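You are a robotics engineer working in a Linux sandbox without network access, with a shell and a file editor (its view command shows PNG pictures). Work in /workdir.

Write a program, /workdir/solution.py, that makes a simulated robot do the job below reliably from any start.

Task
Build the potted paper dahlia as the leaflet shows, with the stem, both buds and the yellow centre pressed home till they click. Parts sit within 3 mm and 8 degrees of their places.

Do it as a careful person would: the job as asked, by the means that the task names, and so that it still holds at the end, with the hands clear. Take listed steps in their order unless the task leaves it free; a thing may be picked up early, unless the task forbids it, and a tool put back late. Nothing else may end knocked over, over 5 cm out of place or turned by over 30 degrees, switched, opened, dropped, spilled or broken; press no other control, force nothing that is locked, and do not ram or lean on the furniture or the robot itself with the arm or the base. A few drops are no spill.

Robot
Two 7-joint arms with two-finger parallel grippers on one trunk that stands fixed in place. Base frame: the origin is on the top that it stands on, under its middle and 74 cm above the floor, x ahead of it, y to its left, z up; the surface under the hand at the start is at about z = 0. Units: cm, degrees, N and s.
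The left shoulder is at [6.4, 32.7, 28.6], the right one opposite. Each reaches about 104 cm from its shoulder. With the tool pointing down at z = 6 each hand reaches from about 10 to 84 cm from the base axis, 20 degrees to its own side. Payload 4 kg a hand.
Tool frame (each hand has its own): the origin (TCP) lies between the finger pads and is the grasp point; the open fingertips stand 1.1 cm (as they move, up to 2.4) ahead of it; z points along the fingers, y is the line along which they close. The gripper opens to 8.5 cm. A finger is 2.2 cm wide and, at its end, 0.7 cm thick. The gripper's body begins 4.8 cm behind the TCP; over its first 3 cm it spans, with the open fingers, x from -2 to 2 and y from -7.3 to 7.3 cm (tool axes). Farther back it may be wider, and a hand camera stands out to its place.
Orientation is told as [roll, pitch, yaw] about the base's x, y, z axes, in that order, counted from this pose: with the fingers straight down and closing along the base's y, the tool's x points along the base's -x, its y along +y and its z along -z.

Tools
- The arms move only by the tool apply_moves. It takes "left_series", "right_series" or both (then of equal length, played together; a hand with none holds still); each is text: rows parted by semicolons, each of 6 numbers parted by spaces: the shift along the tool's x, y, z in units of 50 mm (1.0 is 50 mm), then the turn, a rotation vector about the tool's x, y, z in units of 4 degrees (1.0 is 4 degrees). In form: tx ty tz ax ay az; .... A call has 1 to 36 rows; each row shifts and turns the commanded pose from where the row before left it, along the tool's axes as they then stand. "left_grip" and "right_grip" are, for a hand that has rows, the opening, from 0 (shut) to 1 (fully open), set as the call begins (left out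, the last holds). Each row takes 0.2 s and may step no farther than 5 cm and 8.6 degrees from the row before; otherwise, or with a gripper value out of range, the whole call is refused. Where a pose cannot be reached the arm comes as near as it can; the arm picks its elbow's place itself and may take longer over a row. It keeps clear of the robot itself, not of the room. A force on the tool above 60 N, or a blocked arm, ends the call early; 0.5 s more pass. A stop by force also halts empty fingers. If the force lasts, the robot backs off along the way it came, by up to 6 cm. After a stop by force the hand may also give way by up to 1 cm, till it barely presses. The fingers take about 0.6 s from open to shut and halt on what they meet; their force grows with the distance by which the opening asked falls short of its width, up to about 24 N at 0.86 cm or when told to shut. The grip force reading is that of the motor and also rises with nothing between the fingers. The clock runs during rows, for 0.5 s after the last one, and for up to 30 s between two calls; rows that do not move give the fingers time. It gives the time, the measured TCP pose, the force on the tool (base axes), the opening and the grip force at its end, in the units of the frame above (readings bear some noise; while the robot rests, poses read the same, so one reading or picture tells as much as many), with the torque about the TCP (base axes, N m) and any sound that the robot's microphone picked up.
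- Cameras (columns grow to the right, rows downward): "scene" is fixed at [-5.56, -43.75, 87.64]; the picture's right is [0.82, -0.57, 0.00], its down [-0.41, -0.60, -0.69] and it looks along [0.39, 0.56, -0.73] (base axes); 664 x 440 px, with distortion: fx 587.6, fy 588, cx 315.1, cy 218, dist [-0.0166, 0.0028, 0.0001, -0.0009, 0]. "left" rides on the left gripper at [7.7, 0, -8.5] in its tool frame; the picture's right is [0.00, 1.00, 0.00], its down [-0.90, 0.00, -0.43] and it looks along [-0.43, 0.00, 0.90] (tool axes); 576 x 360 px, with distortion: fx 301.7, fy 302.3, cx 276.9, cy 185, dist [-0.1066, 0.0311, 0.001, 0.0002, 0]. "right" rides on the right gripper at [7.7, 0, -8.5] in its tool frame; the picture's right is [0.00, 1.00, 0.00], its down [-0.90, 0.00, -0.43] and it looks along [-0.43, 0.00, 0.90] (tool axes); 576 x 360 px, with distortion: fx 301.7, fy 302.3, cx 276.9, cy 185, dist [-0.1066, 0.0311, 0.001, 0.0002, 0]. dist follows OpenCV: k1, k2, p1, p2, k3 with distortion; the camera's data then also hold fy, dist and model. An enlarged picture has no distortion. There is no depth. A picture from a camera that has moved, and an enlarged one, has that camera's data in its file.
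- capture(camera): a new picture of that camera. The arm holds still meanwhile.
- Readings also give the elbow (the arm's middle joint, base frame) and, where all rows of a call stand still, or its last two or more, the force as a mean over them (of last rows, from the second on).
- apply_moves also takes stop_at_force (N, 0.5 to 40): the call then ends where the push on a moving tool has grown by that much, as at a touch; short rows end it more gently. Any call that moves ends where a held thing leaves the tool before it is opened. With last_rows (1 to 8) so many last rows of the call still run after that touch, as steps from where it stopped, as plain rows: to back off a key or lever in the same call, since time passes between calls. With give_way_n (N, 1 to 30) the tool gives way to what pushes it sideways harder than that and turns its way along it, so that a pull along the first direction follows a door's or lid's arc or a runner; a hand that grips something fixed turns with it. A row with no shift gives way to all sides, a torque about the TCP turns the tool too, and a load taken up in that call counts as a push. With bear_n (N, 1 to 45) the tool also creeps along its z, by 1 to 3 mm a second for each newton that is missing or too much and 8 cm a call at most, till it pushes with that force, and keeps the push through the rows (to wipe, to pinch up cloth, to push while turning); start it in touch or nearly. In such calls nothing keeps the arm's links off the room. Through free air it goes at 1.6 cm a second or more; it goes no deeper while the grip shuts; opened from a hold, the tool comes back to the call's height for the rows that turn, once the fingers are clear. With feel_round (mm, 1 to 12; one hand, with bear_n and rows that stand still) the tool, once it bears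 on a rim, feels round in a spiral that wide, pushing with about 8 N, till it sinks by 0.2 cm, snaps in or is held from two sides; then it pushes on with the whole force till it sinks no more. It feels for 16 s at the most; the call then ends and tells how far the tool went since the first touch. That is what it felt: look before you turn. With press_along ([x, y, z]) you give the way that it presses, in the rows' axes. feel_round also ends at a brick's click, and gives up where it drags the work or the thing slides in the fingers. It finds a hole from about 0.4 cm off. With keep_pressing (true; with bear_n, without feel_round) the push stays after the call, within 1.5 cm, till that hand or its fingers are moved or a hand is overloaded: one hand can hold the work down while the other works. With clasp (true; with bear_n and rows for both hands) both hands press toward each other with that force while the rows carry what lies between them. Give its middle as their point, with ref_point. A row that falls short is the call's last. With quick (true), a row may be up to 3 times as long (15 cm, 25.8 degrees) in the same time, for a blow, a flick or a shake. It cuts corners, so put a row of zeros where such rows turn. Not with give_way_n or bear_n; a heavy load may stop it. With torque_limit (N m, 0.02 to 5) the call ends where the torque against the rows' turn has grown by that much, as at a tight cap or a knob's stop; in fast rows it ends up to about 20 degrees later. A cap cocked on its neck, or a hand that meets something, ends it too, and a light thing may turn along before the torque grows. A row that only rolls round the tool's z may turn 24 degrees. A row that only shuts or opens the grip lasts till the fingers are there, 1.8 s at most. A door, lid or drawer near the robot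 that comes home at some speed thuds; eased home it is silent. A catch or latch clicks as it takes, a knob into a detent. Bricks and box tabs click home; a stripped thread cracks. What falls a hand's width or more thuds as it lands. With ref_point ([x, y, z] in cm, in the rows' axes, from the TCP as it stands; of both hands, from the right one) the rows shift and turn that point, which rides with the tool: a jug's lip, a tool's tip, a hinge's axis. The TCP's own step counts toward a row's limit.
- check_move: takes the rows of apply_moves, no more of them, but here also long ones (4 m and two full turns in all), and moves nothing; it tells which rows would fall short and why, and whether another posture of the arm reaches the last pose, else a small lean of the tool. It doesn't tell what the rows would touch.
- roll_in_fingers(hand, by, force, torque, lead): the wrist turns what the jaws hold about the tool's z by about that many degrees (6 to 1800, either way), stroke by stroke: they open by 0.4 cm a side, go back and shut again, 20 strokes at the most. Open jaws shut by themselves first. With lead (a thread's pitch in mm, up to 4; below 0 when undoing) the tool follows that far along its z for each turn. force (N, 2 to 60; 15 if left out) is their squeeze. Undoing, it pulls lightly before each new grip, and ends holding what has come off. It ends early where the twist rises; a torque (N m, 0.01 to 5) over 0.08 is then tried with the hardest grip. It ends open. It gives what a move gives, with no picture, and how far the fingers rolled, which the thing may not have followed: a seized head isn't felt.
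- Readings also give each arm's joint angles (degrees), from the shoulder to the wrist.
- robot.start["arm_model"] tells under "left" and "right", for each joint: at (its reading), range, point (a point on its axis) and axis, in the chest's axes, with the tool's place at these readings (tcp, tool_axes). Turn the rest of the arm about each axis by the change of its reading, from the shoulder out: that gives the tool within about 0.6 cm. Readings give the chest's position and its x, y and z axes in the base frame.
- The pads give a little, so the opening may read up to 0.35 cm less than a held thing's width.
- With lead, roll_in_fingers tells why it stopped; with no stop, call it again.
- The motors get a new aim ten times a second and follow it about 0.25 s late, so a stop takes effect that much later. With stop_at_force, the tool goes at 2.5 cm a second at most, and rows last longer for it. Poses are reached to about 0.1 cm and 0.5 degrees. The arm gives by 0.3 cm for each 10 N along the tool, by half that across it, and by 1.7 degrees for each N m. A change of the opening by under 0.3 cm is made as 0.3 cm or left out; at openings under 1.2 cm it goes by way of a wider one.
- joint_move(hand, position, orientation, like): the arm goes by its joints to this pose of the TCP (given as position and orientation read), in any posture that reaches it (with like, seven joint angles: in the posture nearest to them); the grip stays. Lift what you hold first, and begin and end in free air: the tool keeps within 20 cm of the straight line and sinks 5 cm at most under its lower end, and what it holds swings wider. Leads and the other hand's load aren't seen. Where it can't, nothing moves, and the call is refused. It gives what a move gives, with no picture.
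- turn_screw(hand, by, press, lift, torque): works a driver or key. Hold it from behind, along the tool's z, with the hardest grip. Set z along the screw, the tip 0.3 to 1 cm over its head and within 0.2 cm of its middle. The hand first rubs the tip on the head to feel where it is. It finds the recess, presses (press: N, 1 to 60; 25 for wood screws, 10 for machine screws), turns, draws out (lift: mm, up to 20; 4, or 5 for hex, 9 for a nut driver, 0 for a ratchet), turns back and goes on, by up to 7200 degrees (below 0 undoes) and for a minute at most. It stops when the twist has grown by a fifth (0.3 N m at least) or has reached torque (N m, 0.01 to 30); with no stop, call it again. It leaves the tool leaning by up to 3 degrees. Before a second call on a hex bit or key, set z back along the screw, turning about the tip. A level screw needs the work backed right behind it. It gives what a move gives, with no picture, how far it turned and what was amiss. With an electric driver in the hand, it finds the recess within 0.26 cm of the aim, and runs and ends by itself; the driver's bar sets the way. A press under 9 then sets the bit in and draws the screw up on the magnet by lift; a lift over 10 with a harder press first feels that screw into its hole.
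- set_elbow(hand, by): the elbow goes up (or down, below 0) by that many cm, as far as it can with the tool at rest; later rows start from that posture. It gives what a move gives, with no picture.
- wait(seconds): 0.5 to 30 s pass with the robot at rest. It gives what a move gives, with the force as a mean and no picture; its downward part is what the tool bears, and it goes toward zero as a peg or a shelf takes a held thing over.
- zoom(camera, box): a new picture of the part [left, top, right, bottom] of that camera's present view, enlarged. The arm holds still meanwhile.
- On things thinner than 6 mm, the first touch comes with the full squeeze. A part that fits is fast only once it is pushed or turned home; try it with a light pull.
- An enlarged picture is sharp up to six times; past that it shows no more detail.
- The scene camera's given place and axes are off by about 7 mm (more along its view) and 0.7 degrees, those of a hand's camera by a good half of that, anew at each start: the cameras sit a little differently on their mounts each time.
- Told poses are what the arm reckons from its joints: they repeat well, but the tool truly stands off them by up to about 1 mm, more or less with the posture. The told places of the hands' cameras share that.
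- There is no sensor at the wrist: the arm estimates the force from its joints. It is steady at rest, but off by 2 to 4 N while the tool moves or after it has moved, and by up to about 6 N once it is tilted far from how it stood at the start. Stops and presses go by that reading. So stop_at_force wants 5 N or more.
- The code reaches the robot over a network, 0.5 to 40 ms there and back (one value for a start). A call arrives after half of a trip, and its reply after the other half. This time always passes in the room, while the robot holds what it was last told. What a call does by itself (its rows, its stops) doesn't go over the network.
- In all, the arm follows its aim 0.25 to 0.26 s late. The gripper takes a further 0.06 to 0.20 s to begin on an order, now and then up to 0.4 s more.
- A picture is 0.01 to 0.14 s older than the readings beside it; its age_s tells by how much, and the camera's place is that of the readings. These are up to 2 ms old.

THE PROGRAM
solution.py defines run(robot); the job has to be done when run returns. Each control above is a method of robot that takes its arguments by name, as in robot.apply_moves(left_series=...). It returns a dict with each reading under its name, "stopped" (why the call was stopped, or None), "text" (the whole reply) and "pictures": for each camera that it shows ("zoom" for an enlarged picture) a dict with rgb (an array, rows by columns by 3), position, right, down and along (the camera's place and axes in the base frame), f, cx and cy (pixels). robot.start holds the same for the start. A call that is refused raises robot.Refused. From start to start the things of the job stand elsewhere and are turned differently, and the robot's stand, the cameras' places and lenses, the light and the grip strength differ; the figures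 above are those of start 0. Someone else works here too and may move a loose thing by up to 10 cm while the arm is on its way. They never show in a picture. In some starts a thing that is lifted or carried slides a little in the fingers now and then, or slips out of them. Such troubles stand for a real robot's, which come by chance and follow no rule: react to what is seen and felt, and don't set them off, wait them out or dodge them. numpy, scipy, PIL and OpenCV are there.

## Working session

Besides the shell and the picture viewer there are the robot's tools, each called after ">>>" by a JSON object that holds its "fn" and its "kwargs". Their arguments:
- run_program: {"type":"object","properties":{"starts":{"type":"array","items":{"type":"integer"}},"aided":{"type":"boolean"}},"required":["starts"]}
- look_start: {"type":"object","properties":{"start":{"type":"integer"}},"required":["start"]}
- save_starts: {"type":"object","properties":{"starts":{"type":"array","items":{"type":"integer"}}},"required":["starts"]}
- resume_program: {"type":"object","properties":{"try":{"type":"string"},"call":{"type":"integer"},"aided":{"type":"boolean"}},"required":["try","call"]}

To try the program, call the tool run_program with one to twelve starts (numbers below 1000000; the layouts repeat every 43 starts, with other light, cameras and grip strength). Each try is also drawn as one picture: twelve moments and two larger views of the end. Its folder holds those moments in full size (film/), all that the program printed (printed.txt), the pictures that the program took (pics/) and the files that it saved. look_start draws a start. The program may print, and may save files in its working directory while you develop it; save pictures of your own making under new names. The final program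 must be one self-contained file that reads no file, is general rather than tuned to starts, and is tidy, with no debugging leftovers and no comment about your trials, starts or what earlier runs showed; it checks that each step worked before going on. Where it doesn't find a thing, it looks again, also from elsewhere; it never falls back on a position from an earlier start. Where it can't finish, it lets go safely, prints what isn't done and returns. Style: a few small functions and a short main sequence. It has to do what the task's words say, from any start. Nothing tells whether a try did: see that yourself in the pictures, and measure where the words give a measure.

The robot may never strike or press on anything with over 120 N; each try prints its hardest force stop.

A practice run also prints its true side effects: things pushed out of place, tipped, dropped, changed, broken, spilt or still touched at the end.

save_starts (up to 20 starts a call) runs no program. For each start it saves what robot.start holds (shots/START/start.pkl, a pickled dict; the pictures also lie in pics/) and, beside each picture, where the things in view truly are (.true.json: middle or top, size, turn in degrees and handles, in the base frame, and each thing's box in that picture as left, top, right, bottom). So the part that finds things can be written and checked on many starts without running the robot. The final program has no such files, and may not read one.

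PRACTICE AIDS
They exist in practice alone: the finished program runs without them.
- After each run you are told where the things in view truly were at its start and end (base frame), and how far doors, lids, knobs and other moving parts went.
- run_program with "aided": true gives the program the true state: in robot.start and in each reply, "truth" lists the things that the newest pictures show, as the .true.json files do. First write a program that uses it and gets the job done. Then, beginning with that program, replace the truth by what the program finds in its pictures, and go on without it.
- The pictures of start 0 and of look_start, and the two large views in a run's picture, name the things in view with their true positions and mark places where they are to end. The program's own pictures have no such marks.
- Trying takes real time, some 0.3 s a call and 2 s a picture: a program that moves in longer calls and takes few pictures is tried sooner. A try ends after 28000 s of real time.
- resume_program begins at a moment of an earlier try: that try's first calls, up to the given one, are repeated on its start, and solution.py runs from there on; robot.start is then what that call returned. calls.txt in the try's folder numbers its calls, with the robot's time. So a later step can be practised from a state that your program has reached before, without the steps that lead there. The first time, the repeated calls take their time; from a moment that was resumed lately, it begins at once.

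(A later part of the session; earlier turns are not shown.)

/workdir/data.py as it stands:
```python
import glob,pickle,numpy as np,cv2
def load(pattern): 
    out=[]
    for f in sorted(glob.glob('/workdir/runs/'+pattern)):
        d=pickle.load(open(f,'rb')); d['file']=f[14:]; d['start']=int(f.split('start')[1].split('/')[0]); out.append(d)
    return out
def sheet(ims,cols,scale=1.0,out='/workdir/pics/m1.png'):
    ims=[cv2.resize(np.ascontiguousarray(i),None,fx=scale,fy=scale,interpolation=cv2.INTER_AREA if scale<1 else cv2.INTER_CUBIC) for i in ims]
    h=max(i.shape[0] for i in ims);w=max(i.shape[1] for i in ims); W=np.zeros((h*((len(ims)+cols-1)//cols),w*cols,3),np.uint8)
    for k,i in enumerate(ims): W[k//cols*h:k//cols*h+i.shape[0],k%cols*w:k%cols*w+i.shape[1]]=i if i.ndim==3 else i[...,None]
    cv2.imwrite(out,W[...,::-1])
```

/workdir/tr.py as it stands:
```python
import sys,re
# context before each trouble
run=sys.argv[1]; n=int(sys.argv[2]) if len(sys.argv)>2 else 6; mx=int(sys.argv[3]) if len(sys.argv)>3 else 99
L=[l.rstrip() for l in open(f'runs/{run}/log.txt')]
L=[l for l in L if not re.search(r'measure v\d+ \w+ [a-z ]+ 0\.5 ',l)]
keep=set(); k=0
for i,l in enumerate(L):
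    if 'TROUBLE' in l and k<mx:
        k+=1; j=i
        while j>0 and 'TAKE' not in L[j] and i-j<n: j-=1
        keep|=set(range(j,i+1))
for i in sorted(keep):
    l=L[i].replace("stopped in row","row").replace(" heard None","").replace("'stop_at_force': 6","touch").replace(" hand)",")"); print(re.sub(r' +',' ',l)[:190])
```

View /workdir/pics/a.png

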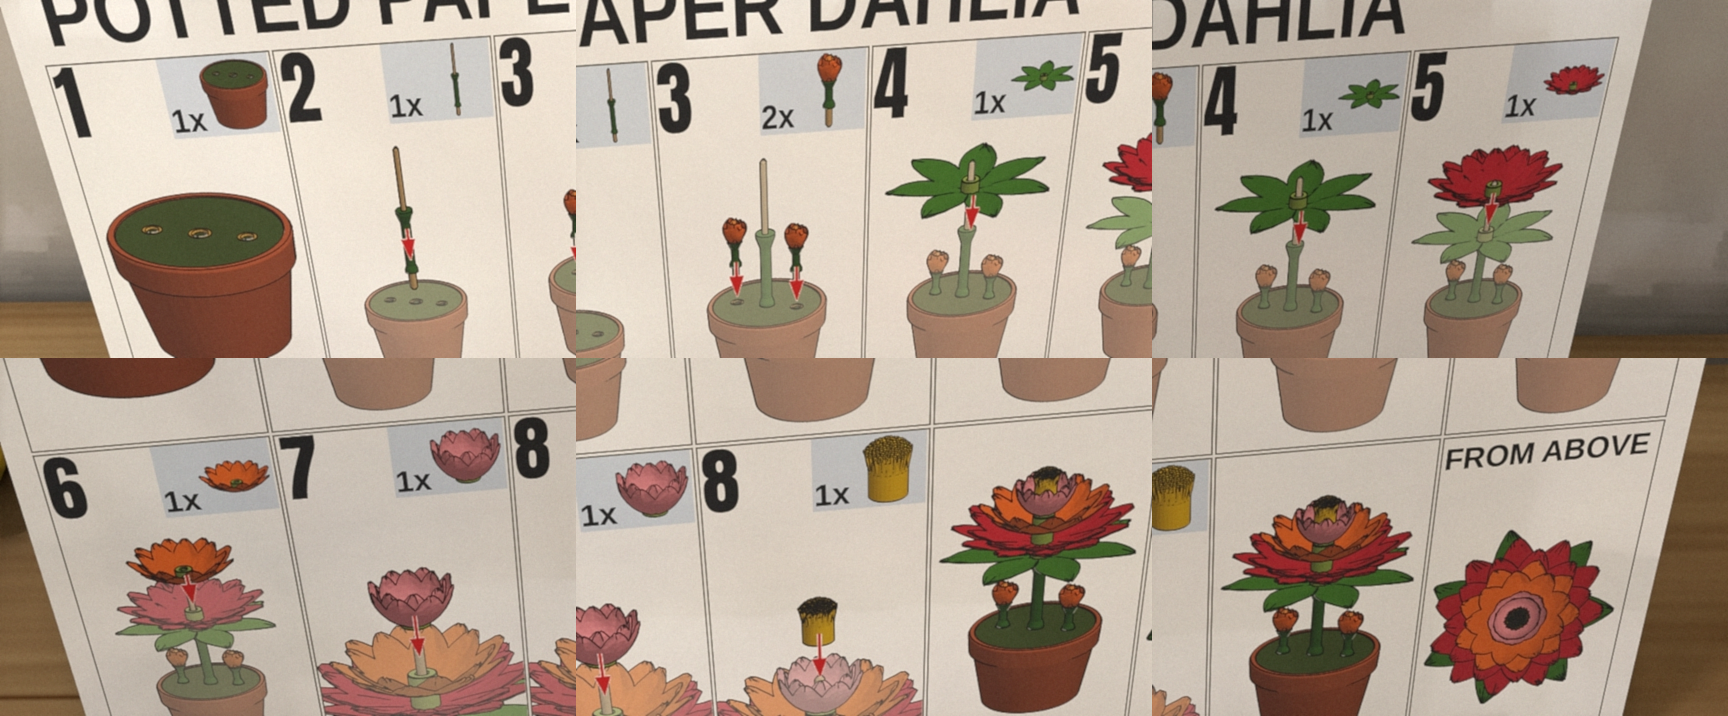

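>>> {"fn": "run_program", "kwargs": {"starts": [64,66,68,69,71,72,74,77,78,80,81,82], "aided": true}}

```text
start 64: the program ran to its end; ended at 643 s after 347 calls; force stops 0; side effects: none; picture: runs/038_start64/film.png
truly, at the start (base frame, cm): plaster-filled pot middle [29.8, 14.4, 3.8], turned -80.0 degrees; leaf ring middle [7.9, 48.1, 0.7], turned 97.0 degrees; large petal ring middle [20.3, -9.5, 1.3], turned -166.0 degrees; medium petal ring middle [25.9, 37.2, 1.6], turned 93.0 degrees; small petal ring middle [17.3, 20.9, 1.6], turned -138.0 degrees; dahlia stem middle [39.0, -7.6, 8.6], turned -90.0 degrees; dahlia bud middle [45.7, 14.5, 0.8], turned 104.0 degrees; dahlia bud middle [27.8, 3.3, 0.8], turned -52.0 degrees; dahlia centre middle [40.6, 8.3, 1.0], turned 99.0 degrees; leaflet middle [63.1, 21.9, 13.3], turned -84.0 degrees; drilled block middle [39.0, -7.6, 1.4], turned -90.0 degrees; ribbon reel middle [58.5, 66.5, 1.1], turned -90.0 degrees; crepe fold middle [67.0, 65.0, 1.8], turned -89.0 degrees; dye tub middle [69.0, -16.0, 2.7], turned -80.0 degrees; dye tub middle [67.0, -21.5, 2.7], turned -115.0 degrees; crepe fold middle [67.0, 65.0, 0.6], turned -94.0 degrees
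truly, at the end (base frame, cm): plaster-filled pot middle [29.8, 14.4, 3.8], turned -80.0 degrees; leaf ring middle [30.1, 14.6, 15.2], turned 34.0 degrees; large petal ring middle [29.8, 14.5, 17.2], turned 135.0 degrees; medium petal ring middle [29.8, 14.5, 18.8], turned 100.0 degrees; small petal ring middle [29.8, 14.4, 20.2], turned -157.0 degrees; dahlia stem middle [29.8, 14.4, 13.3], turned 85.0 degrees; dahlia bud middle [30.3, 11.4, 8.8], turned -61.0 degrees; dahlia bud middle [29.3, 17.3, 8.8], turned 46.0 degrees; dahlia centre middle [29.8, 14.4, 21.5], turned -43.0 degrees

start 66: the program ran to its end; ended at 814 s after 436 calls; force stops 0; side effects: none; picture: runs/038_start66/film.png
truly, at the start (base frame, cm): plaster-filled pot middle [19.1, 14.6, 3.8], turned -67.0 degrees; leaf ring middle [33.6, 45.7, 0.7], turned 91.0 degrees; large petal ring middle [25.5, -19.8, 1.3], turned -168.0 degrees; medium petal ring middle [35.7, 20.6, 1.6], turned -124.0 degrees; small petal ring middle [29.9, 0.3, 1.6], turned 4.0 degrees; dahlia stem middle [44.5, -14.1, 8.6], turned -68.0 degrees; dahlia bud middle [43.1, 4.0, 0.8], turned 14.0 degrees; dahlia bud middle [46.7, -25.4, 0.8], turned 87.0 degrees; dahlia centre middle [13.1, 2.3, 1.0], turned -167.0 degrees; drilled block middle [44.5, -14.1, 1.4], turned -68.0 degrees; leaflet middle [63.5, 6.8, 13.3], turned -90.0 degrees
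truly, at the end (base frame, cm): plaster-filled pot middle [19.1, 14.7, 3.8], turned -67.0 degrees; leaf ring middle [18.8, 14.3, 15.2], turned -125.0 degrees; large petal ring middle [19.2, 14.6, 17.2], turned 20.0 degrees; medium petal ring middle [19.2, 14.6, 18.8], turned -4.0 degrees; small petal ring middle [19.1, 14.6, 20.2], turned 32.0 degrees; dahlia stem middle [19.1, 14.7, 13.3], turned -24.0 degrees; dahlia bud middle [20.2, 11.9, 8.8], turned -46.0 degrees; dahlia bud middle [17.9, 17.4, 8.8], turned 44.0 degrees; dahlia centre middle [19.1, 14.7, 21.5], turned -4.0 degrees
the large ring does not go in

start 68: the program ran to its end; ended at 643 s after 345 calls; force stops 0; side effects: none; picture: runs/038_start68/film.png
truly, at the start (base frame, cm): plaster-filled pot middle [30.8, 1.0, 3.8], turned -28.0 degrees; leaf ring middle [40.3, 40.1, 0.7], turned -87.0 degrees; large petal ring middle [29.6, -24.0, 1.3], turned 7.0 degrees; medium petal ring middle [44.2, 19.4, 1.6], turned 40.0 degrees; small petal ring middle [18.0, 22.8, 1.6], turned 112.0 degrees; dahlia stem middle [41.9, -19.4, 8.6], turned -90.0 degrees; dahlia bud middle [17.9, -16.3, 0.8], turned 153.0 degrees; dahlia bud middle [50.6, -30.2, 0.8], turned 162.0 degrees; dahlia centre middle [11.3, -7.4, 1.0], turned 177.0 degrees; drilled block middle [41.9, -19.4, 1.4], turned -90.0 degrees; dye tub middle [72.0, -36.5, 2.7], turned -115.0 degrees; dye tub middle [74.0, -31.0, 2.7], turned -80.0 degrees; leaflet middle [67.0, 5.6, 13.3], turned -85.0 degrees; plaster tub middle [73.0, -48.0, 4.0], turned -90.0 degrees
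truly, at the end (base frame, cm): plaster-filled pot middle [30.8, 1.0, 3.8], turned -28.0 degrees; leaf ring middle [31.1, 1.2, 15.2], turned 32.0 degrees; large petal ring middle [30.7, 1.1, 17.2], turned 126.0 degrees; medium petal ring middle [30.9, 1.1, 18.8], turned 38.0 degrees; small petal ring middle [30.8, 1.0, 20.2], turned -126.0 degrees; dahlia stem middle [30.8, 1.0, 13.3], turned -60.0 degrees; dahlia bud middle [33.5, -0.4, 8.8], turned -43.0 degrees; dahlia centre middle [30.8, 1.0, 21.5], turned 56.0 degrees
the fingers missed the leaf ring

start 69: the program ran to its end; ended at 711 s after 352 calls; force stops 0; side effects: none; picture: runs/038_start69/film.png
truly, at the start (base frame, cm): plaster-filled pot middle [25.7, 9.4, 3.8], turned -72.0 degrees; leaf ring middle [16.4, 49.4, 0.7], turned -87.0 degrees; large petal ring middle [18.9, -10.9, 1.3], turned 19.0 degrees; medium petal ring middle [31.9, 26.2, 1.6], turned -105.0 degrees; small petal ring middle [13.0, 22.2, 1.6], turned -78.0 degrees; dahlia stem middle [35.7, -9.4, 8.6], turned -91.0 degrees; dahlia bud middle [39.7, 9.7, 0.8], turned 138.0 degrees; dahlia bud middle [36.6, -23.6, 0.8], turned -138.0 degrees; dahlia centre middle [46.4, 0.1, 1.0], turned -152.0 degrees; drilled block middle [35.7, -9.4, 1.4], turned -91.0 degrees; leaflet middle [60.3, 4.8, 13.3], turned -92.0 degrees; dye tub middle [69.0, -21.0, 2.7], turned -80.0 degrees; dye tub middle [67.0, -26.5, 2.7], turned -115.0 degrees; plaster tub middle [68.0, -38.0, 4.0], turned -90.0 degrees
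truly, at the end (base frame, cm): plaster-filled pot middle [25.7, 9.4, 3.8], turned -72.0 degrees; leaf ring middle [25.6, 9.0, 15.2], turned -100.0 degrees; large petal ring middle [25.8, 9.3, 17.2], turned -24.0 degrees; medium petal ring middle [25.9, 9.5, 18.8], turned 19.0 degrees; small petal ring middle [25.7, 9.4, 20.2], turned -154.0 degrees; dahlia stem middle [25.7, 9.4, 13.3], turned 29.0 degrees; dahlia bud middle [26.7, 6.6, 8.8], turned -30.0 degrees; dahlia centre middle [25.7, 9.4, 21.5], turned -20.0 degrees
the centre slipped out of the fingers

start 71: the program ran to its end; ended at 584 s after 298 calls; force stops 0; side effects: none; picture: runs/038_start71/film.png
truly, at the start (base frame, cm): plaster-filled pot middle [43.9, -9.6, 3.8], turned -115.0 degrees; leaf ring middle [35.2, 33.5, 0.7], turned 104.0 degrees; large petal ring middle [21.1, -31.3, 1.3], turned -96.0 degrees; medium petal ring middle [29.1, -1.0, 1.6], turned -174.0 degrees; small petal ring middle [13.6, 17.4, 1.6], turned -157.0 degrees; dahlia stem middle [39.7, -30.1, 8.6], turned -106.0 degrees; dahlia bud middle [19.0, -15.7, 0.8], turned 31.0 degrees; dahlia bud middle [32.7, -43.5, 0.8], turned -2.0 degrees; dahlia centre middle [37.2, -44.2, 1.0], turned -55.0 degrees; leaflet middle [65.9, -2.1, 13.3], turned -87.0 degrees; drilled block middle [39.7, -30.1, 1.4], turned -106.0 degrees; dye tub middle [72.0, -46.5, 2.7], turned -115.0 degrees; plaster tub middle [73.0, -58.0, 4.0], turned -90.0 degrees; dye tub middle [67.0, -68.0, 2.7], turned -70.0 degrees; dye tub middle [74.0, -41.0, 2.7], turned -80.0 degrees
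truly, at the end (base frame, cm): plaster-filled pot middle [43.9, -9.6, 3.8], turned -115.0 degrees; leaf ring middle [43.8, -9.2, 15.2], turned 107.0 degrees; large petal ring middle [43.8, -9.6, 17.2], turned -141.0 degrees; medium petal ring middle [43.8, -9.5, 18.8], turned 171.0 degrees; small petal ring middle [43.9, -9.6, 20.2], turned -36.0 degrees; dahlia stem middle [43.9, -9.6, 13.3], turned 104.0 degrees; dahlia bud middle [42.7, -12.3, 8.8], turned -66.0 degrees; dahlia centre middle [43.9, -9.6, 21.5], turned 164.0 degrees

start 72: the program ran to its end; ended at 649 s after 319 calls; force stops 0; side effects: none; picture: runs/038_start72/film.png
truly, at the start (base frame, cm): plaster-filled pot middle [36.7, 1.6, 3.8], turned 5.0 degrees; leaf ring middle [35.2, 42.1, 0.7], turned -28.0 degrees; large petal ring middle [17.0, -9.8, 1.3], turned -173.0 degrees; medium petal ring middle [35.3, 17.1, 1.6], turned -91.0 degrees; small petal ring middle [15.0, 14.7, 1.6], turned 32.0 degrees; dahlia stem middle [37.3, -17.8, 8.6], turned -88.0 degrees; dahlia bud middle [24.1, 7.4, 0.8], turned -44.0 degrees; dahlia bud middle [47.3, -19.3, 0.8], turned 48.0 degrees; dahlia centre middle [45.0, -8.1, 1.0], turned -51.0 degrees; drilled block middle [37.3, -17.8, 1.4], turned -88.0 degrees; leaflet middle [59.8, 4.0, 13.3], turned -91.0 degrees; dye tub middle [69.0, -31.0, 2.7], turned -80.0 degrees; dye tub middle [67.0, -36.5, 2.7], turned -115.0 degrees
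truly, at the end (base frame, cm): plaster-filled pot middle [36.7, 1.6, 3.8], turned 5.0 degrees; leaf ring middle [36.8, 1.9, 15.2], turned 67.0 degrees; large petal ring middle [36.6, 1.6, 17.2], turned 149.0 degrees; medium petal ring middle [36.6, 1.5, 18.8], turned -138.0 degrees; small petal ring middle [36.7, 1.6, 20.2], turned -147.0 degrees; dahlia stem middle [36.7, 1.6, 13.3], turned -73.0 degrees; dahlia bud middle [33.7, 1.3, 8.8], turned 134.0 degrees; dahlia bud middle [39.7, 1.8, 8.8], turned 48.0 degrees; dahlia centre middle [36.7, 1.6, 21.5], turned 110.0 degrees

start 74: the program ran to its end; ended at 592 s after 312 calls; force stops 1, the hardest at 60 N; side effects: none; picture: runs/038_start74/film.png
truly, at the start (base frame, cm): plaster-filled pot middle [32.4, 9.9, 3.8], turned -32.0 degrees; leaf ring middle [30.8, 51.4, 0.7], turned -102.0 degrees; large petal ring middle [28.1, -15.4, 1.3], turned -106.0 degrees; medium petal ring middle [36.0, 30.4, 1.6], turned 16.0 degrees; small petal ring middle [18.3, 18.1, 1.6], turned -8.0 degrees; dahlia stem middle [48.2, -12.3, 8.6], turned -82.0 degrees; dahlia bud middle [42.0, 22.9, 0.8], turned -121.0 degrees; dahlia bud middle [44.0, 13.3, 0.8], turned -16.0 degrees; dahlia centre middle [20.7, 11.4, 1.0], turned -35.0 degrees; drilled block middle [48.2, -12.3, 1.4], turned -82.0 degrees; leaflet middle [65.8, 18.0, 13.3], turned -94.0 degrees; ribbon reel middle [63.5, 61.5, 1.1], turned -90.0 degrees; crepe fold middle [72.0, 60.0, 1.8], turned -89.0 degrees; crepe fold middle [72.0, 60.0, 0.6], turned -94.0 degrees; ribbon reel middle [61.5, 68.5, 1.1], turned -90.0 degrees
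truly, at the end (base frame, cm): plaster-filled pot middle [32.4, 9.9, 3.8], turned -32.0 degrees; leaf ring middle [32.7, 9.7, 15.2], turned -22.0 degrees; large petal ring middle [32.5, 9.9, 17.2], turned 23.0 degrees; medium petal ring middle [32.2, 9.9, 18.8], turned 158.0 degrees; small petal ring middle [32.4, 9.9, 20.2], turned -114.0 degrees; dahlia stem middle [32.4, 9.9, 13.3], turned -98.0 degrees; dahlia bud middle [34.9, 8.3, 8.8], turned -76.0 degrees; dahlia bud middle [29.8, 11.5, 8.8], turned 142.0 degrees; dahlia centre middle [32.4, 9.9, 21.5], turned -64.0 degrees

start 77: the program ran to its end; ended at 558 s after 294 calls; force stops 0; side effects: none; picture: runs/038_start77/film.png
truly, at the start (base frame, cm): plaster-filled pot middle [36.2, 9.1, 3.8], turned -149.0 degrees; leaf ring middle [27.0, 48.0, 0.7], turned -113.0 degrees; large petal ring middle [24.7, -17.6, 1.3], turned -34.0 degrees; medium petal ring middle [47.3, 26.4, 1.6], turned 89.0 degrees; small petal ring middle [19.0, 18.6, 1.6], turned -95.0 degrees; dahlia stem middle [40.3, -12.3, 8.6], turned -97.0 degrees; dahlia bud middle [52.6, 7.2, 0.8], turned -37.0 degrees; dahlia bud middle [21.8, 7.4, 0.8], turned 96.0 degrees; dahlia centre middle [47.0, -5.4, 1.0], turned 57.0 degrees; drilled block middle [40.3, -12.3, 1.4], turned -97.0 degrees; leaflet middle [67.6, 7.2, 13.3], turned -89.0 degrees
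truly, at the end (base frame, cm): plaster-filled pot middle [36.2, 9.2, 3.8], turned -149.0 degrees; leaf ring middle [36.3, 8.8, 15.2], turned -68.0 degrees; large petal ring middle [36.2, 9.2, 17.2], turned 83.0 degrees; medium petal ring middle [36.2, 9.2, 18.8], turned 86.0 degrees; small petal ring middle [36.2, 9.2, 20.2], turned -37.0 degrees; dahlia stem middle [36.2, 9.2, 13.3], turned 10.0 degrees; dahlia bud middle [33.6, 7.6, 8.8], turned -120.0 degrees; dahlia bud middle [38.8, 10.7, 8.8], turned 45.0 degrees; dahlia centre middle [36.2, 9.2, 21.5], turned -68.0 degrees

start 78: the program ran to its end; ended at 601 s after 312 calls; force stops 0; side effects: none; picture: runs/038_start78/film.png
truly, at the start (base frame, cm): plaster-filled pot middle [25.2, 7.8, 3.8], turned -76.0 degrees; leaf ring middle [30.3, 48.1, 0.7], turned 76.0 degrees; large petal ring middle [17.0, -14.7, 1.3], turned -143.0 degrees; medium petal ring middle [48.4, 20.6, 1.6], turned 172.0 degrees; small petal ring middle [25.7, 28.4, 1.6], turned 111.0 degrees; dahlia stem middle [41.0, -7.7, 8.6], turned -85.0 degrees; dahlia bud middle [48.5, -22.4, 0.8], turned 39.0 degrees; dahlia bud middle [45.5, 8.8, 0.8], turned -15.0 degrees; dahlia centre middle [39.0, 12.6, 1.0], turned -96.0 degrees; drilled block middle [41.0, -7.7, 1.4], turned -85.0 degrees; leaflet middle [68.1, 9.5, 13.3], turned -88.0 degrees
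truly, at the end (base frame, cm): plaster-filled pot middle [25.2, 7.8, 3.8], turned -76.0 degrees; leaf ring middle [25.5, 7.8, 15.2], turned 11.0 degrees; large petal ring middle [25.2, 7.7, 17.2], turned -22.0 degrees; medium petal ring middle [25.0, 7.8, 18.8], turned 173.0 degrees; small petal ring middle [25.2, 7.8, 20.2], turned -129.0 degrees; dahlia stem middle [25.2, 7.8, 13.3], turned 35.0 degrees; dahlia bud middle [25.9, 4.9, 8.8], turned -59.0 degrees; dahlia bud middle [24.4, 10.7, 8.8], turned 75.0 degrees; dahlia centre middle [25.2, 7.8, 21.5], turned 45.0 degrees

start 80: the program ran to its end; ended at 643 s after 335 calls; force stops 0; side effects: none; picture: runs/038_start80/film.png
truly, at the start (base frame, cm): plaster-filled pot middle [34.0, 8.2, 3.8], turned 88.0 degrees; leaf ring middle [36.0, 50.6, 0.7], turned 5.0 degrees; large petal ring middle [18.4, -17.5, 1.3], turned -174.0 degrees; medium petal ring middle [40.0, 28.1, 1.6], turned -50.0 degrees; small petal ring middle [18.9, 20.2, 1.6], turned -89.0 degrees; dahlia stem middle [33.5, -13.0, 8.6], turned -86.0 degrees; dahlia bud middle [27.8, 30.2, 0.8], turned 49.0 degrees; dahlia bud middle [37.6, -15.8, 0.8], turned -43.0 degrees; dahlia centre middle [19.8, -1.1, 1.0], turned 98.0 degrees; drilled block middle [33.5, -13.0, 1.4], turned -86.0 degrees; leaflet middle [61.1, 8.1, 13.3], turned -85.0 degrees; dye tub middle [69.0, -21.0, 2.7], turned -80.0 degrees; ribbon reel middle [58.5, 61.5, 1.1], turned -90.0 degrees; dye tub middle [67.0, -26.5, 2.7], turned -115.0 degrees; crepe fold middle [67.0, 60.0, 1.8], turned -89.0 degrees; crepe fold middle [67.0, 60.0, 0.6], turned -94.0 degrees
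truly, at the end (base frame, cm): plaster-filled pot middle [34.0, 8.2, 3.8], turned 88.0 degrees; leaf ring middle [33.8, 8.4, 15.2], turned 126.0 degrees; large petal ring middle [34.1, 8.1, 17.2], turned -55.0 degrees; medium petal ring middle [33.9, 8.2, 18.8], turned 128.0 degrees; small petal ring middle [33.9, 8.2, 20.2], turned -27.0 degrees; dahlia stem middle [34.0, 8.2, 13.3], turned -85.0 degrees; dahlia bud middle [33.9, 5.2, 8.8], turned -46.0 degrees; dahlia centre middle [34.0, 8.2, 21.5], turned -157.0 degrees

start 81: the program ran to its end; ended at 633 s after 327 calls; force stops 0; side effects: none; picture: runs/038_start81/film.png
truly, at the start (base frame, cm): plaster-filled pot middle [40.7, 3.2, 3.8], turned -89.0 degrees; leaf ring middle [32.8, 34.6, 0.7], turned -110.0 degrees; large petal ring middle [19.6, -8.0, 1.3], turned -108.0 degrees; medium petal ring middle [34.1, 16.5, 1.6], turned 92.0 degrees; small petal ring middle [19.9, 14.5, 1.6], turned -80.0 degrees; dahlia stem middle [37.5, -20.0, 8.6], turned -90.0 degrees; dahlia bud middle [28.9, -33.3, 0.8], turned -80.0 degrees; dahlia bud middle [43.7, -25.2, 0.8], turned 142.0 degrees; dahlia centre middle [25.0, 5.4, 1.0], turned -158.0 degrees; leaflet middle [63.8, 0.1, 13.3], turned -92.0 degrees; drilled block middle [37.5, -20.0, 1.4], turned -90.0 degrees
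truly, at the end (base frame, cm): plaster-filled pot middle [40.8, 3.2, 3.8], turned -89.0 degrees; leaf ring middle [40.6, 2.8, 15.2], turned -111.0 degrees; large petal ring middle [40.6, 3.2, 17.2], turned -167.0 degrees; medium petal ring middle [40.9, 3.3, 18.8], turned 51.0 degrees; small petal ring middle [40.8, 3.2, 20.2], turned 84.0 degrees; dahlia stem middle [40.8, 3.2, 13.3], turned -75.0 degrees; dahlia bud middle [40.8, 0.2, 8.8], turned -44.0 degrees; dahlia centre middle [40.8, 3.2, 21.5], turned -164.0 degrees

start 82: the program ran to its end; ended at 636 s after 326 calls; force stops 0; side effects: none; picture: runs/038_start82/film.png
truly, at the start (base frame, cm): plaster-filled pot middle [30.5, 29.1, 3.8], turned -81.0 degrees; leaf ring middle [28.1, 55.6, 0.7], turned 84.0 degrees; large petal ring middle [15.7, -14.0, 1.3], turned 47.0 degrees; medium petal ring middle [34.4, 14.1, 1.6], turned -72.0 degrees; small petal ring middle [17.3, 14.9, 1.6], turned 6.0 degrees; dahlia stem middle [44.0, -9.4, 8.6], turned -90.0 degrees; dahlia bud middle [15.4, 1.1, 0.8], turned 163.0 degrees; dahlia bud middle [48.8, -24.4, 0.8], turned -164.0 degrees; dahlia centre middle [29.8, -28.3, 1.0], turned 115.0 degrees; drilled block middle [44.0, -9.4, 1.4], turned -90.0 degrees; leaflet middle [65.7, 20.8, 13.3], turned -104.0 degrees
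truly, at the end (base frame, cm): plaster-filled pot middle [30.5, 29.1, 3.8], turned -81.0 degrees; leaf ring middle [30.4, 28.7, 15.2], turned -97.0 degrees; large petal ring middle [30.6, 29.1, 17.2], turned 46.0 degrees; medium petal ring middle [30.4, 28.9, 18.8], turned -116.0 degrees; small petal ring middle [30.4, 29.0, 20.2], turned -118.0 degrees; dahlia stem middle [30.5, 29.1, 13.3], turned -45.0 degrees; dahlia bud middle [30.0, 32.0, 8.8], turned 129.0 degrees; dahlia centre middle [30.5, 29.1, 21.5], turned -78.0 degrees
the small ring is no longer where it was
```

```bash
cd /workdir; for s in 66 68 69 82; do echo == $s; python tr.py 038_start$s 26; done; grep -n -B8 -A4 "60 N\|over 60\|above 60" runs/038_start74/log.txt | cut -c1-200 | head -40; grep -c snap runs/038_*/log.txt; grep -c "crack\|thud" runs/038_*/log.txt
```

```text
== 66
[228 389] TAKE large ring 1 cost 1.5 width 1.8 lean -16 (25.7 -19.7 3.3)
[231 405] measure v75 left large ring 0.3 q 0.44 mid (25.64 -19.83 1.38) tilt 0 az -180 ERR (0.14 -0.03 0.08) tilt 0 yaw -168.0
[233 406] measure v76 left large ring 0.15 q 0.44 mid (25.62 -19.80 1.41) tilt 0 az -180 ERR (0.12 -0.00 0.11) tilt 0 yaw -168.0
[236 411] left {touch} (25.54 -19.89 3.29) F (0 1 2) gap 2.21 | row 9 (left): FORCE
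[241 417] grip v77 large ring q 0.41 F 36.4 gap 1.73 at (-0.40 0.00 1.39) lean (-19.2 0.0) tilt 3 TRUE (-0.58 0.08 1.82) tilt 0 err (0.17 -0.08 -0.38)
[243 429] carried cost 0.3 (19.1 14.6 18.6)
[248 434] seat v78 q 0.40 (19.08 14.67 15.80) moved (-0.02 0.03 0.00) ERR (-0.02 0.07) tilt 0
[249 434] grip v79 large ring q 0.43 F 36.3 gap 1.73 at (-0.39 0.00 1.37) lean (-19.4 0.2) tilt 0 TRUE (-0.68 0.13 1.79) tilt 3 err (0.27 -0.13 -0.37)
[252 445] left {touch} (19.08 14.58 19.05) F (-0 -0 1) gap 1.73 | row 5 (left): FORCE
[253 448] left {'bear_n': 8} (19.08 14.55 19.01) F (-1 1 8) gap 1.73 | None
[260 456] seat v80 q 0.39 (19.05 14.67 15.80) moved (-0.03 -0.00 0.00) ERR (-0.05 0.07) tilt 0
[261 456] grip v81 large ring q 0.42 F 36.9 gap 1.73 at (-0.37 0.00 1.35) lean (-20.9 0.2) tilt 2 TRUE (-0.61 0.07 1.78) tilt 1 err (0.23 -0.07 -0.38)
[264 467] left {touch} (19.04 14.64 19.06) F (0 0 2) gap 1.68 | row 4 (left): FORCE
[265 470] left {'bear_n': 8} (19.02 14.64 19.03) F (1 0 6) gap 1.68 | None
[272 478] seat v82 q 0.40 (19.06 14.68 15.80) moved (0.01 0.01 0.00) ERR (-0.04 0.08) tilt 0
[273 478] grip v83 large ring q 0.41 F 36.5 gap 1.68 at (-0.39 -0.00 1.33) lean (-22.0 -0.1) tilt 1 TRUE (-0.65 0.08 1.73) tilt 2 err (0.24 -0.08 -0.36)
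[276 488] left {touch} (19.06 14.66 19.04) F (0 -2 2) gap 1.68 | row 4 (left): FORCE
[277 491] left {'bear_n': 8} (19.06 14.69 19.00) F (1 -3 8) gap 1.68 | None
[284 499] seat v84 q 0.42 (19.04 14.80 15.80) moved (-0.02 0.12 0.00) ERR (-0.06 0.10) tilt 0
[285 499] grip v85 large ring q 0.41 F 36.3 gap 1.68 at (-0.39 -0.00 1.33) lean (-22.7 -0.2) tilt 0 TRUE (-0.58 0.14 1.73) tilt 2 err (0.17 -0.14 -0.35)
[288 510] left {touch} (18.99 14.63 19.03) F (1 2 2) gap 1.68 | row 3 (left): FORCE
[289 512] left {'bear_n': 8} (18.97 14.62 19.00) F (2 2 7) gap 1.68 | None
[291 516] TROUBLE enter the large ring does not go in
== 68
[151 237] TAKE leaf ring 1 cost 0.6 width 1.8 lean -0 (40.3 40.2 2.9)
[155 261] measure v59 left leaf ring 0.3 q 0.42 mid (40.30 40.61 0.69) tilt 0 az -180 ERR (0.00 0.51 -0.01) tilt 0 yaw -87.0
[157 262] measure v60 left leaf ring 0.15 q 0.42 mid (40.45 40.59 0.74) tilt 0 az -180 ERR (-1.75 1.39 0.04) tilt 0 yaw -87.0
[161 268] TROUBLE take the fingers missed the leaf ring
== 69
[286 563] TAKE centre 1 cost 2.3 width 2.2 lean -78 (47.3 33.5 2.8)
[290 581] measure v82 left centre 0.3 q 0.47 mid (46.11 32.95 1.04) tilt 84 az -153 ERR (0.11 0.05 0.04) tilt 84 yaw -83.0
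[292 582] measure v83 left centre 0.15 q 0.45 mid (46.09 33.00 1.04) tilt 84 az -153 ERR (0.09 0.10 0.04) tilt 84 yaw -83.0
[298 590] left {} (47.14 33.45 16.53) F (0 1 -2) gap 0.0 | row 4 (left): the held thing left the tool
[298 590] TROUBLE take the centre slipped out of the fingers
== 82
[238 448] TAKE small ring -1 cost 1.2 width 4.95 lean -8 (17.5 14.6 3.3)
[242 462] measure v79 right small ring 0.3 q 0.39 mid (17.25 14.99 1.62) tilt 0 az -180 ERR (-0.05 0.09 0.02) tilt 0 yaw 6.0
[244 463] measure v80 right small ring 0.15 q 0.07 mid (17.20 15.14 1.61) tilt 0 az -180 ERR (3.20 1.94 0.01) tilt 0 yaw 5.0
[244 463] TROUBLE take the small ring is no longer where it was
67-[143  254] grip v59 bud q 0.48 F 12.4 gap 2.44 at (-0.02 0.00 1.73) lean (-68.4 3.2) tilt 0 TRUE (-1.93 -0.17 2.37) tilt 1 err (-0.03 0.06 0.13)
68-[145  258] entered (-0.02 -0.02 0.69)
69-[149  266]     right {'stop_at_force': 6} (28.90 11.86 13.78) F (-1 2 0) gap 0.0 heard None | stopped in row 17 (right hand): FORCE
70-[150  268]     right {'bear_n': 18} (29.04 11.90 13.53) F (-1 0 18) gap 0.0 heard snap | None
71-[153  273] TAKE leaf ring 1 cost 1.2 width 1.8 lean -16 (31.0 51.5 3.1)
72-[157  307] measure v60 left leaf ring 0.3 q 0.43 mid (30.83 51.81 0.67) tilt 0 az -180 ERR (0.03 0.41 -0.03) tilt 0 yaw -102.0
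73-[159  308] measure v61 left leaf ring 0.15 q 0.42 mid (30.88 51.79 0.70) tilt 0 az -180 ERR (0.08 0.39 0.00) tilt 0 yaw -102.0
74-[162  312]     left {'stop_at_force': 6} (30.76 51.89 3.12) F (0 -0 -0) gap 2.39 heard None | stopped in row 9 (left hand): FORCE
75:[164  314]     left {} (30.76 52.01 3.13) F (-3 -0 -2) gap 1.68 heard None | stopped in row 1 (left hand): the force on the tool passed its limit at 60 N (the readings
76-[167  318] grip v62 leaf ring q 0.31 F 32.0 gap 1.68 at (-0.48 -0.01 1.40) lean (-18.4 -0.5) tilt 3 TRUE (-1.01 -0.32 2.23) tilt 0 err (0.33 0.32 -0.21)
77-[169  333] carried cost 0.0 (32.4 9.9 17.3)
78-[177  341] seat v64 q 0.24 (32.31 9.80 14.50) moved (-0.07 -0.05 0.00) ERR (-0.09 -0.10) tilt 0
79-[178  341] grip v65 leaf ring q 0.33 F 31.9 gap 1.63 at (-0.62 -0.01 1.45) lean (-12.7 -0.5) tilt 6 TRUE (-1.06 -0.38 2.24) tilt 7 err (0.29 0.38 -0.16)
runs/038_start64/log.txt:4
runs/038_start66/log.txt:4
runs/038_start68/log.txt:4
runs/038_start69/log.txt:4
runs/038_start71/log.txt:4
runs/038_start72/log.txt:4
runs/038_start74/log.txt:4
runs/038_start77/log.txt:4
runs/038_start78/log.txt:4
runs/038_start80/log.txt:4
runs/038_start81/log.txt:4
runs/038_start82/log.txt:4
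runs/038_start64/log.txt:0
runs/038_start66/log.txt:0
runs/038_start68/log.txt:0
runs/038_start69/log.txt:0
runs/038_start71/log.txt:0
runs/038_start72/log.txt:0
runs/038_start74/log.txt:0
runs/038_start77/log.txt:0
runs/038_start78/log.txt:0
runs/038_start80/log.txt:0
runs/038_start81/log.txt:0
runs/038_start82/log.txt:0
```

```bash
cd /workdir && grep -h -c . runs/03[018]*/log.txt | wc -l; grep "slipped" runs/02[6-9]*/log.txt runs/03[018]*/log.txt | cut -c6-140; echo; grep "passed its limit" runs/02[89]*/log.txt runs/03[0148]*/log.txt | cut -c6-140; echo; grep -A30 "TAKE large" runs/038*/log.txt | grep -m100 "entered" | cut -c6-100 | head -30
```

```text
36
026_start0/log.txt:[ 79  168] TROUBLE build_in the bud slipped out of the fingers
026_start0/log.txt:[136  310] TROUBLE enter the bud slipped out of the fingers
026_start1/log.txt:[128  254] TROUBLE build_in the bud slipped out of the fingers
026_start1/log.txt:[244  602] TROUBLE build_in the bud slipped out of the fingers
026_start10/log.txt:[ 80  155] TROUBLE build_in the bud slipped out of the fingers
026_start10/log.txt:[237  705] TROUBLE take the bud slipped out of the fingers
026_start11/log.txt:[123  253] TROUBLE build_in the bud slipped out of the fingers
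026_start2/log.txt:[100  180] TROUBLE build_in the bud slipped out of the fingers
026_start2/log.txt:[293  790] TROUBLE carry the bud slipped out of the fingers
026_start2/log.txt:[319  840] TROUBLE build_in the bud slipped out of the fingers
026_start3/log.txt:[ 81  178] TROUBLE build_in the bud slipped out of the fingers
026_start4/log.txt:[ 99  179] TROUBLE build_in the bud slipped out of the fingers
026_start5/log.txt:[ 75  160] TROUBLE build_in the bud slipped out of the fingers
026_start6/log.txt:[129  271] TROUBLE build_in the bud slipped out of the fingers
026_start7/log.txt:[ 79  164] TROUBLE build_in the bud slipped out of the fingers
026_start8/log.txt:[ 77  160] TROUBLE build_in the bud slipped out of the fingers
026_start9/log.txt:[ 79  153] TROUBLE build_in the bud slipped out of the fingers
028_start0/log.txt:[200  392] TROUBLE sight_seat the medium ring slipped out of the fingers
028_start0/log.txt:[283  593] TROUBLE clear_hands the medium ring slipped out of the fingers
028_start11/log.txt:[277  605] TROUBLE take the medium ring slipped out of the fingers
028_start36/log.txt:[117  210] TROUBLE enter the bud slipped out of the fingers
028_start9/log.txt:[183  356] TROUBLE sight_seat the leaf ring slipped out of the fingers
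028_start9/log.txt:[217  428] TROUBLE sight_seat the leaf ring slipped out of the fingers
028_start9/log.txt:[273  560] TROUBLE sight_seat the leaf ring slipped out of the fingers
028_start9/log.txt:[307  638] TROUBLE sight_seat the leaf ring slipped out of the fingers
029_start0/log.txt:[ 99  136] EXP the medium ring slipped out of the fingers
029_start0/log.txt:[132  193] EXP the medium ring slipped out of the fingers
030_start0/log.txt:[223  394] TROUBLE take the medium ring slipped out of the fingers
030_start10/log.txt:[271  432] TROUBLE put_down the bud slipped out of the fingers
031_start65/log.txt:[284  557] TROUBLE take the medium ring slipped out of the fingers
031_start65/log.txt:[315  631] TROUBLE clear_hands the medium ring slipped out of the fingers
031_start65/log.txt:[384  786] TROUBLE clear_hands the medium ring slipped out of the fingers
031_start83/log.txt:[162  299] TROUBLE take the large ring slipped out of the fingers
031_start85/log.txt:[294  544] TROUBLE carry the medium ring slipped out of the fingers
038_start69/log.txt:[298  590] TROUBLE take the centre slipped out of the fingers

038_start74/log.txt:[164  314]     left {} (30.76 52.01 3.13) F (-3 -0 -2) gap 1.68 heard None | stopped in row 1 (left hand): the forc

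038_start64/log.txt-[203  388] entered (0.02 -0.04 0.06)
038_start64/log.txt-[274  519] entered (-0.08 -0.01 0.38)
038_start66/log.txt-[341  632] entered (-0.02 -0.01 0.03)
038_start66/log.txt-[371  696] entered (0.04 0.01 0.01)
038_start66/log.txt-[404  745] entered (0.02 -0.01 0.24)
038_start68/log.txt-[243  442] entered (0.01 -0.03 0.01)
038_start68/log.txt-[272  486] entered (-0.01 0.00 -0.05)
038_start68/log.txt-[312  569] entered (0.02 0.02 0.08)
038_start69/log.txt-[220  434] entered (0.02 -0.02 0.07)
038_start69/log.txt-[250  508] entered (0.04 0.08 0.03)
038_start69/log.txt-[283  559] entered (0.02 -0.07 0.11)
038_start71/log.txt-[203  396] entered (0.04 -0.03 0.06)
038_start71/log.txt-[233  456] entered (0.02 -0.03 0.06)
038_start71/log.txt-[266  515] entered (0.05 -0.03 0.29)
038_start72/log.txt-[219  443] entered (0.04 -0.03 0.01)
038_start72/log.txt-[249  510] entered (0.04 -0.03 0.01)
038_start72/log.txt-[285  578] entered (0.03 0.05 0.07)
038_start74/log.txt-[211  410] entered (0.03 0.06 0.07)
038_start74/log.txt-[241  485] entered (-0.01 -0.11 -0.03)
038_start74/log.txt-[280  541] entered (0.05 -0.09 0.08)
038_start77/log.txt-[197  372] entered (-0.00 0.06 0.01)
038_start77/log.txt-[226  417] entered (0.01 -0.03 -0.00)
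038_start77/log.txt-[260  485] entered (0.04 0.05 0.04)
038_start78/log.txt-[213  396] entered (-0.03 0.08 0.05)
038_start78/log.txt-[242  440] entered (-0.00 -0.01 0.03)
038_start78/log.txt-[279  524] entered (0.04 0.03 0.17)
038_start80/log.txt-[239  438] entered (0.04 -0.00 0.04)
038_start80/log.txt-[269  515] entered (0.04 0.00 0.04)
038_start80/log.txt-[302  565] entered (0.09 -0.03 0.08)
038_start81/log.txt-[226  425] entered (0.01 0.03 0.04)
```

```bash
cd /workdir && grep -n "" runs/038_start66/log.txt | sed -n '/TAKE leaf/,/TAKE large/p' | cut -c1-190 | tail -12; sed -n '/does not go in/,$p' runs/038_start66/log.txt | grep -v "measure.* 0.5 " | head -24 | cut -c1-190; python lv.py 038_start66 77 79 85 78 84
```

```text
83:[198  326] TAKE leaf ring 1 cost 1.7 width 1.8 lean -16 (33.7 44.9 3.1)
84:[201  335] measure v69 left leaf ring 0.3 q 0.45 mid (33.56 45.22 0.66) tilt 0 az -180 ERR (-0.04 -0.48 -0.04) tilt 0 yaw 91.0
85:[203  336] measure v70 left leaf ring 0.15 q 0.42 mid (33.56 45.24 0.67) tilt 0 az -180 ERR (-0.04 -0.46 -0.03) tilt 0 yaw 91.0
86:[206  341]     left {'stop_at_force': 6} (33.53 45.05 3.12) F (-1 1 1) gap 2.4 heard None | stopped in row 9 (left hand): FORCE
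87:[211  347] grip v71 leaf ring q 0.43 F 37.2 gap 1.79 at (-0.67 0.00 1.65) lean (-15.1 0.2) tilt 1 TRUE (-1.27 0.02 2.14) tilt 0 err (0.43 -0.02 0.14)
88:[213  364] carried cost 0.3 (19.1 14.7 17.6)
89:[221  371] seat v73 q 0.37 (19.09 14.64 14.50) moved (0.03 0.12 0.00) ERR (-0.01 0.04) tilt 0
90:[222  371] grip v74 leaf ring q 0.38 F 36.8 gap 1.79 at (-0.55 0.00 1.47) lean (-16.1 0.2) tilt 1 TRUE (-1.26 0.00 2.22) tilt 1 err (0.53 -0.01 -0.13)
91:[225  384]     left {'stop_at_force': 6} (19.17 14.77 17.60) F (0 1 1) gap 1.79 heard None | stopped in row 13 (left hand): FORCE
92:[225  384] entered (0.05 0.02 0.24)
93:[228  389] TAKE large ring 1 cost 1.5 width 1.8 lean -16 (25.7 -19.7 3.3)
[291  516] TROUBLE enter the large ring does not go in
[294  531] PUT DOWN large ring (25.6 -19.8 0.1)
[297  536]     left {'stop_at_force': 6} (25.81 -19.64 3.23) F (-2 1 1) gap 1.68 heard None | stopped in row 7 (left hand): FORCE
[316  572] TAKE large ring 1 cost 1.9 width 1.8 lean -0 (26.0 -19.5 3.2)
[320  591] measure v96 left large ring 0.3 q 0.44 mid (25.83 -19.65 1.39) tilt 0 az -180 ERR (0.13 0.05 0.09) tilt 0 yaw -160.0
[322  593] measure v97 left large ring 0.15 q 0.45 mid (25.84 -19.68 1.42) tilt 0 az -180 ERR (0.14 0.02 0.12) tilt 0 yaw -160.0
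[325  598]     left {'stop_at_force': 6} (25.82 -19.71 3.20) F (-1 1 1) gap 2.37 heard None | stopped in row 9 (left hand): FORCE
[330  604] grip v98 large ring q 0.44 F 36.5 gap 1.79 at (-0.05 0.00 1.74) lean (-0.8 0.1) tilt 1 TRUE (-0.12 0.03 1.87) tilt 0 err (0.08 -0.03 -0.08)
[332  616] carried cost 1.5 (19.0 14.8 18.9)
[337  621] seat v99 q 0.40 (19.00 14.69 15.80) moved (-0.04 -0.11 0.00) ERR (0.00 -0.01) tilt 0
[338  621] grip v100 large ring q 0.44 F 36.6 gap 1.79 at (-0.04 0.00 1.73) lean (-0.3 -0.1) tilt 0 TRUE (-0.20 0.03 1.82) tilt 1 err (0.16 -0.03 -0.04)
[341  632]     left {'stop_at_force': 6} (18.95 14.69 18.96) F (-1 2 1) gap 1.79 heard None | stopped in row 5 (left hand): FORCE
[341  632] entered (-0.02 -0.01 0.03)
[344  637] TAKE medium ring -1 cost 0.3 width 1.8 lean -0 (35.8 20.5 3.3)
[348  659] measure v101 right medium ring 0.3 q 0.45 mid (35.77 20.67 1.64) tilt 0 az -180 ERR (0.07 0.07 0.04) tilt 0 yaw -124.0
[350  660] measure v102 right medium ring 0.15 q 0.45 mid (35.77 20.67 1.67) tilt 0 az -180 ERR (0.07 0.07 0.07) tilt 0 yaw -124.0
[353  665]     right {'stop_at_force': 6} (35.83 20.70 3.42) F (-1 1 2) gap 2.37 heard None | stopped in row 9 (right hand): FORCE
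[358  671] grip v103 medium ring q 0.41 F 36.9 gap 1.79 at (-0.04 0.01 1.98) lean (-1.0 0.1) tilt 1 TRUE (-0.08 0.13 1.78) tilt 0 err (0.05 -0.11 0.01)
[360  679] carried cost 0.0 (19.0 14.7 20.6)
[368  687] seat v105 q 0.39 (19.07 14.74 17.20) moved (0.06 0.05 0.00) ERR (0.07 0.04) tilt 0
[369  687] grip v106 medium ring q 0.40 F 36.8 gap 1.79 at (-0.05 0.01 1.99) lean (-0.8 -0.2) tilt 0 TRUE (-0.08 0.13 1.75) tilt 1 err (0.04 -0.12 0.04)
[371  696] entered (0.04 0.01 0.01)
[374  700] TAKE small ring -1 cost 0.0 width 4.95 lean -0 (29.9 0.2 3.3)
[377  711] measure v107 right small ring 0.3 q 0.38 mid (29.83 0.35 1.62) tilt 0 az -180 ERR (-0.07 0.05 0.02) tilt 0 yaw 4.0
```

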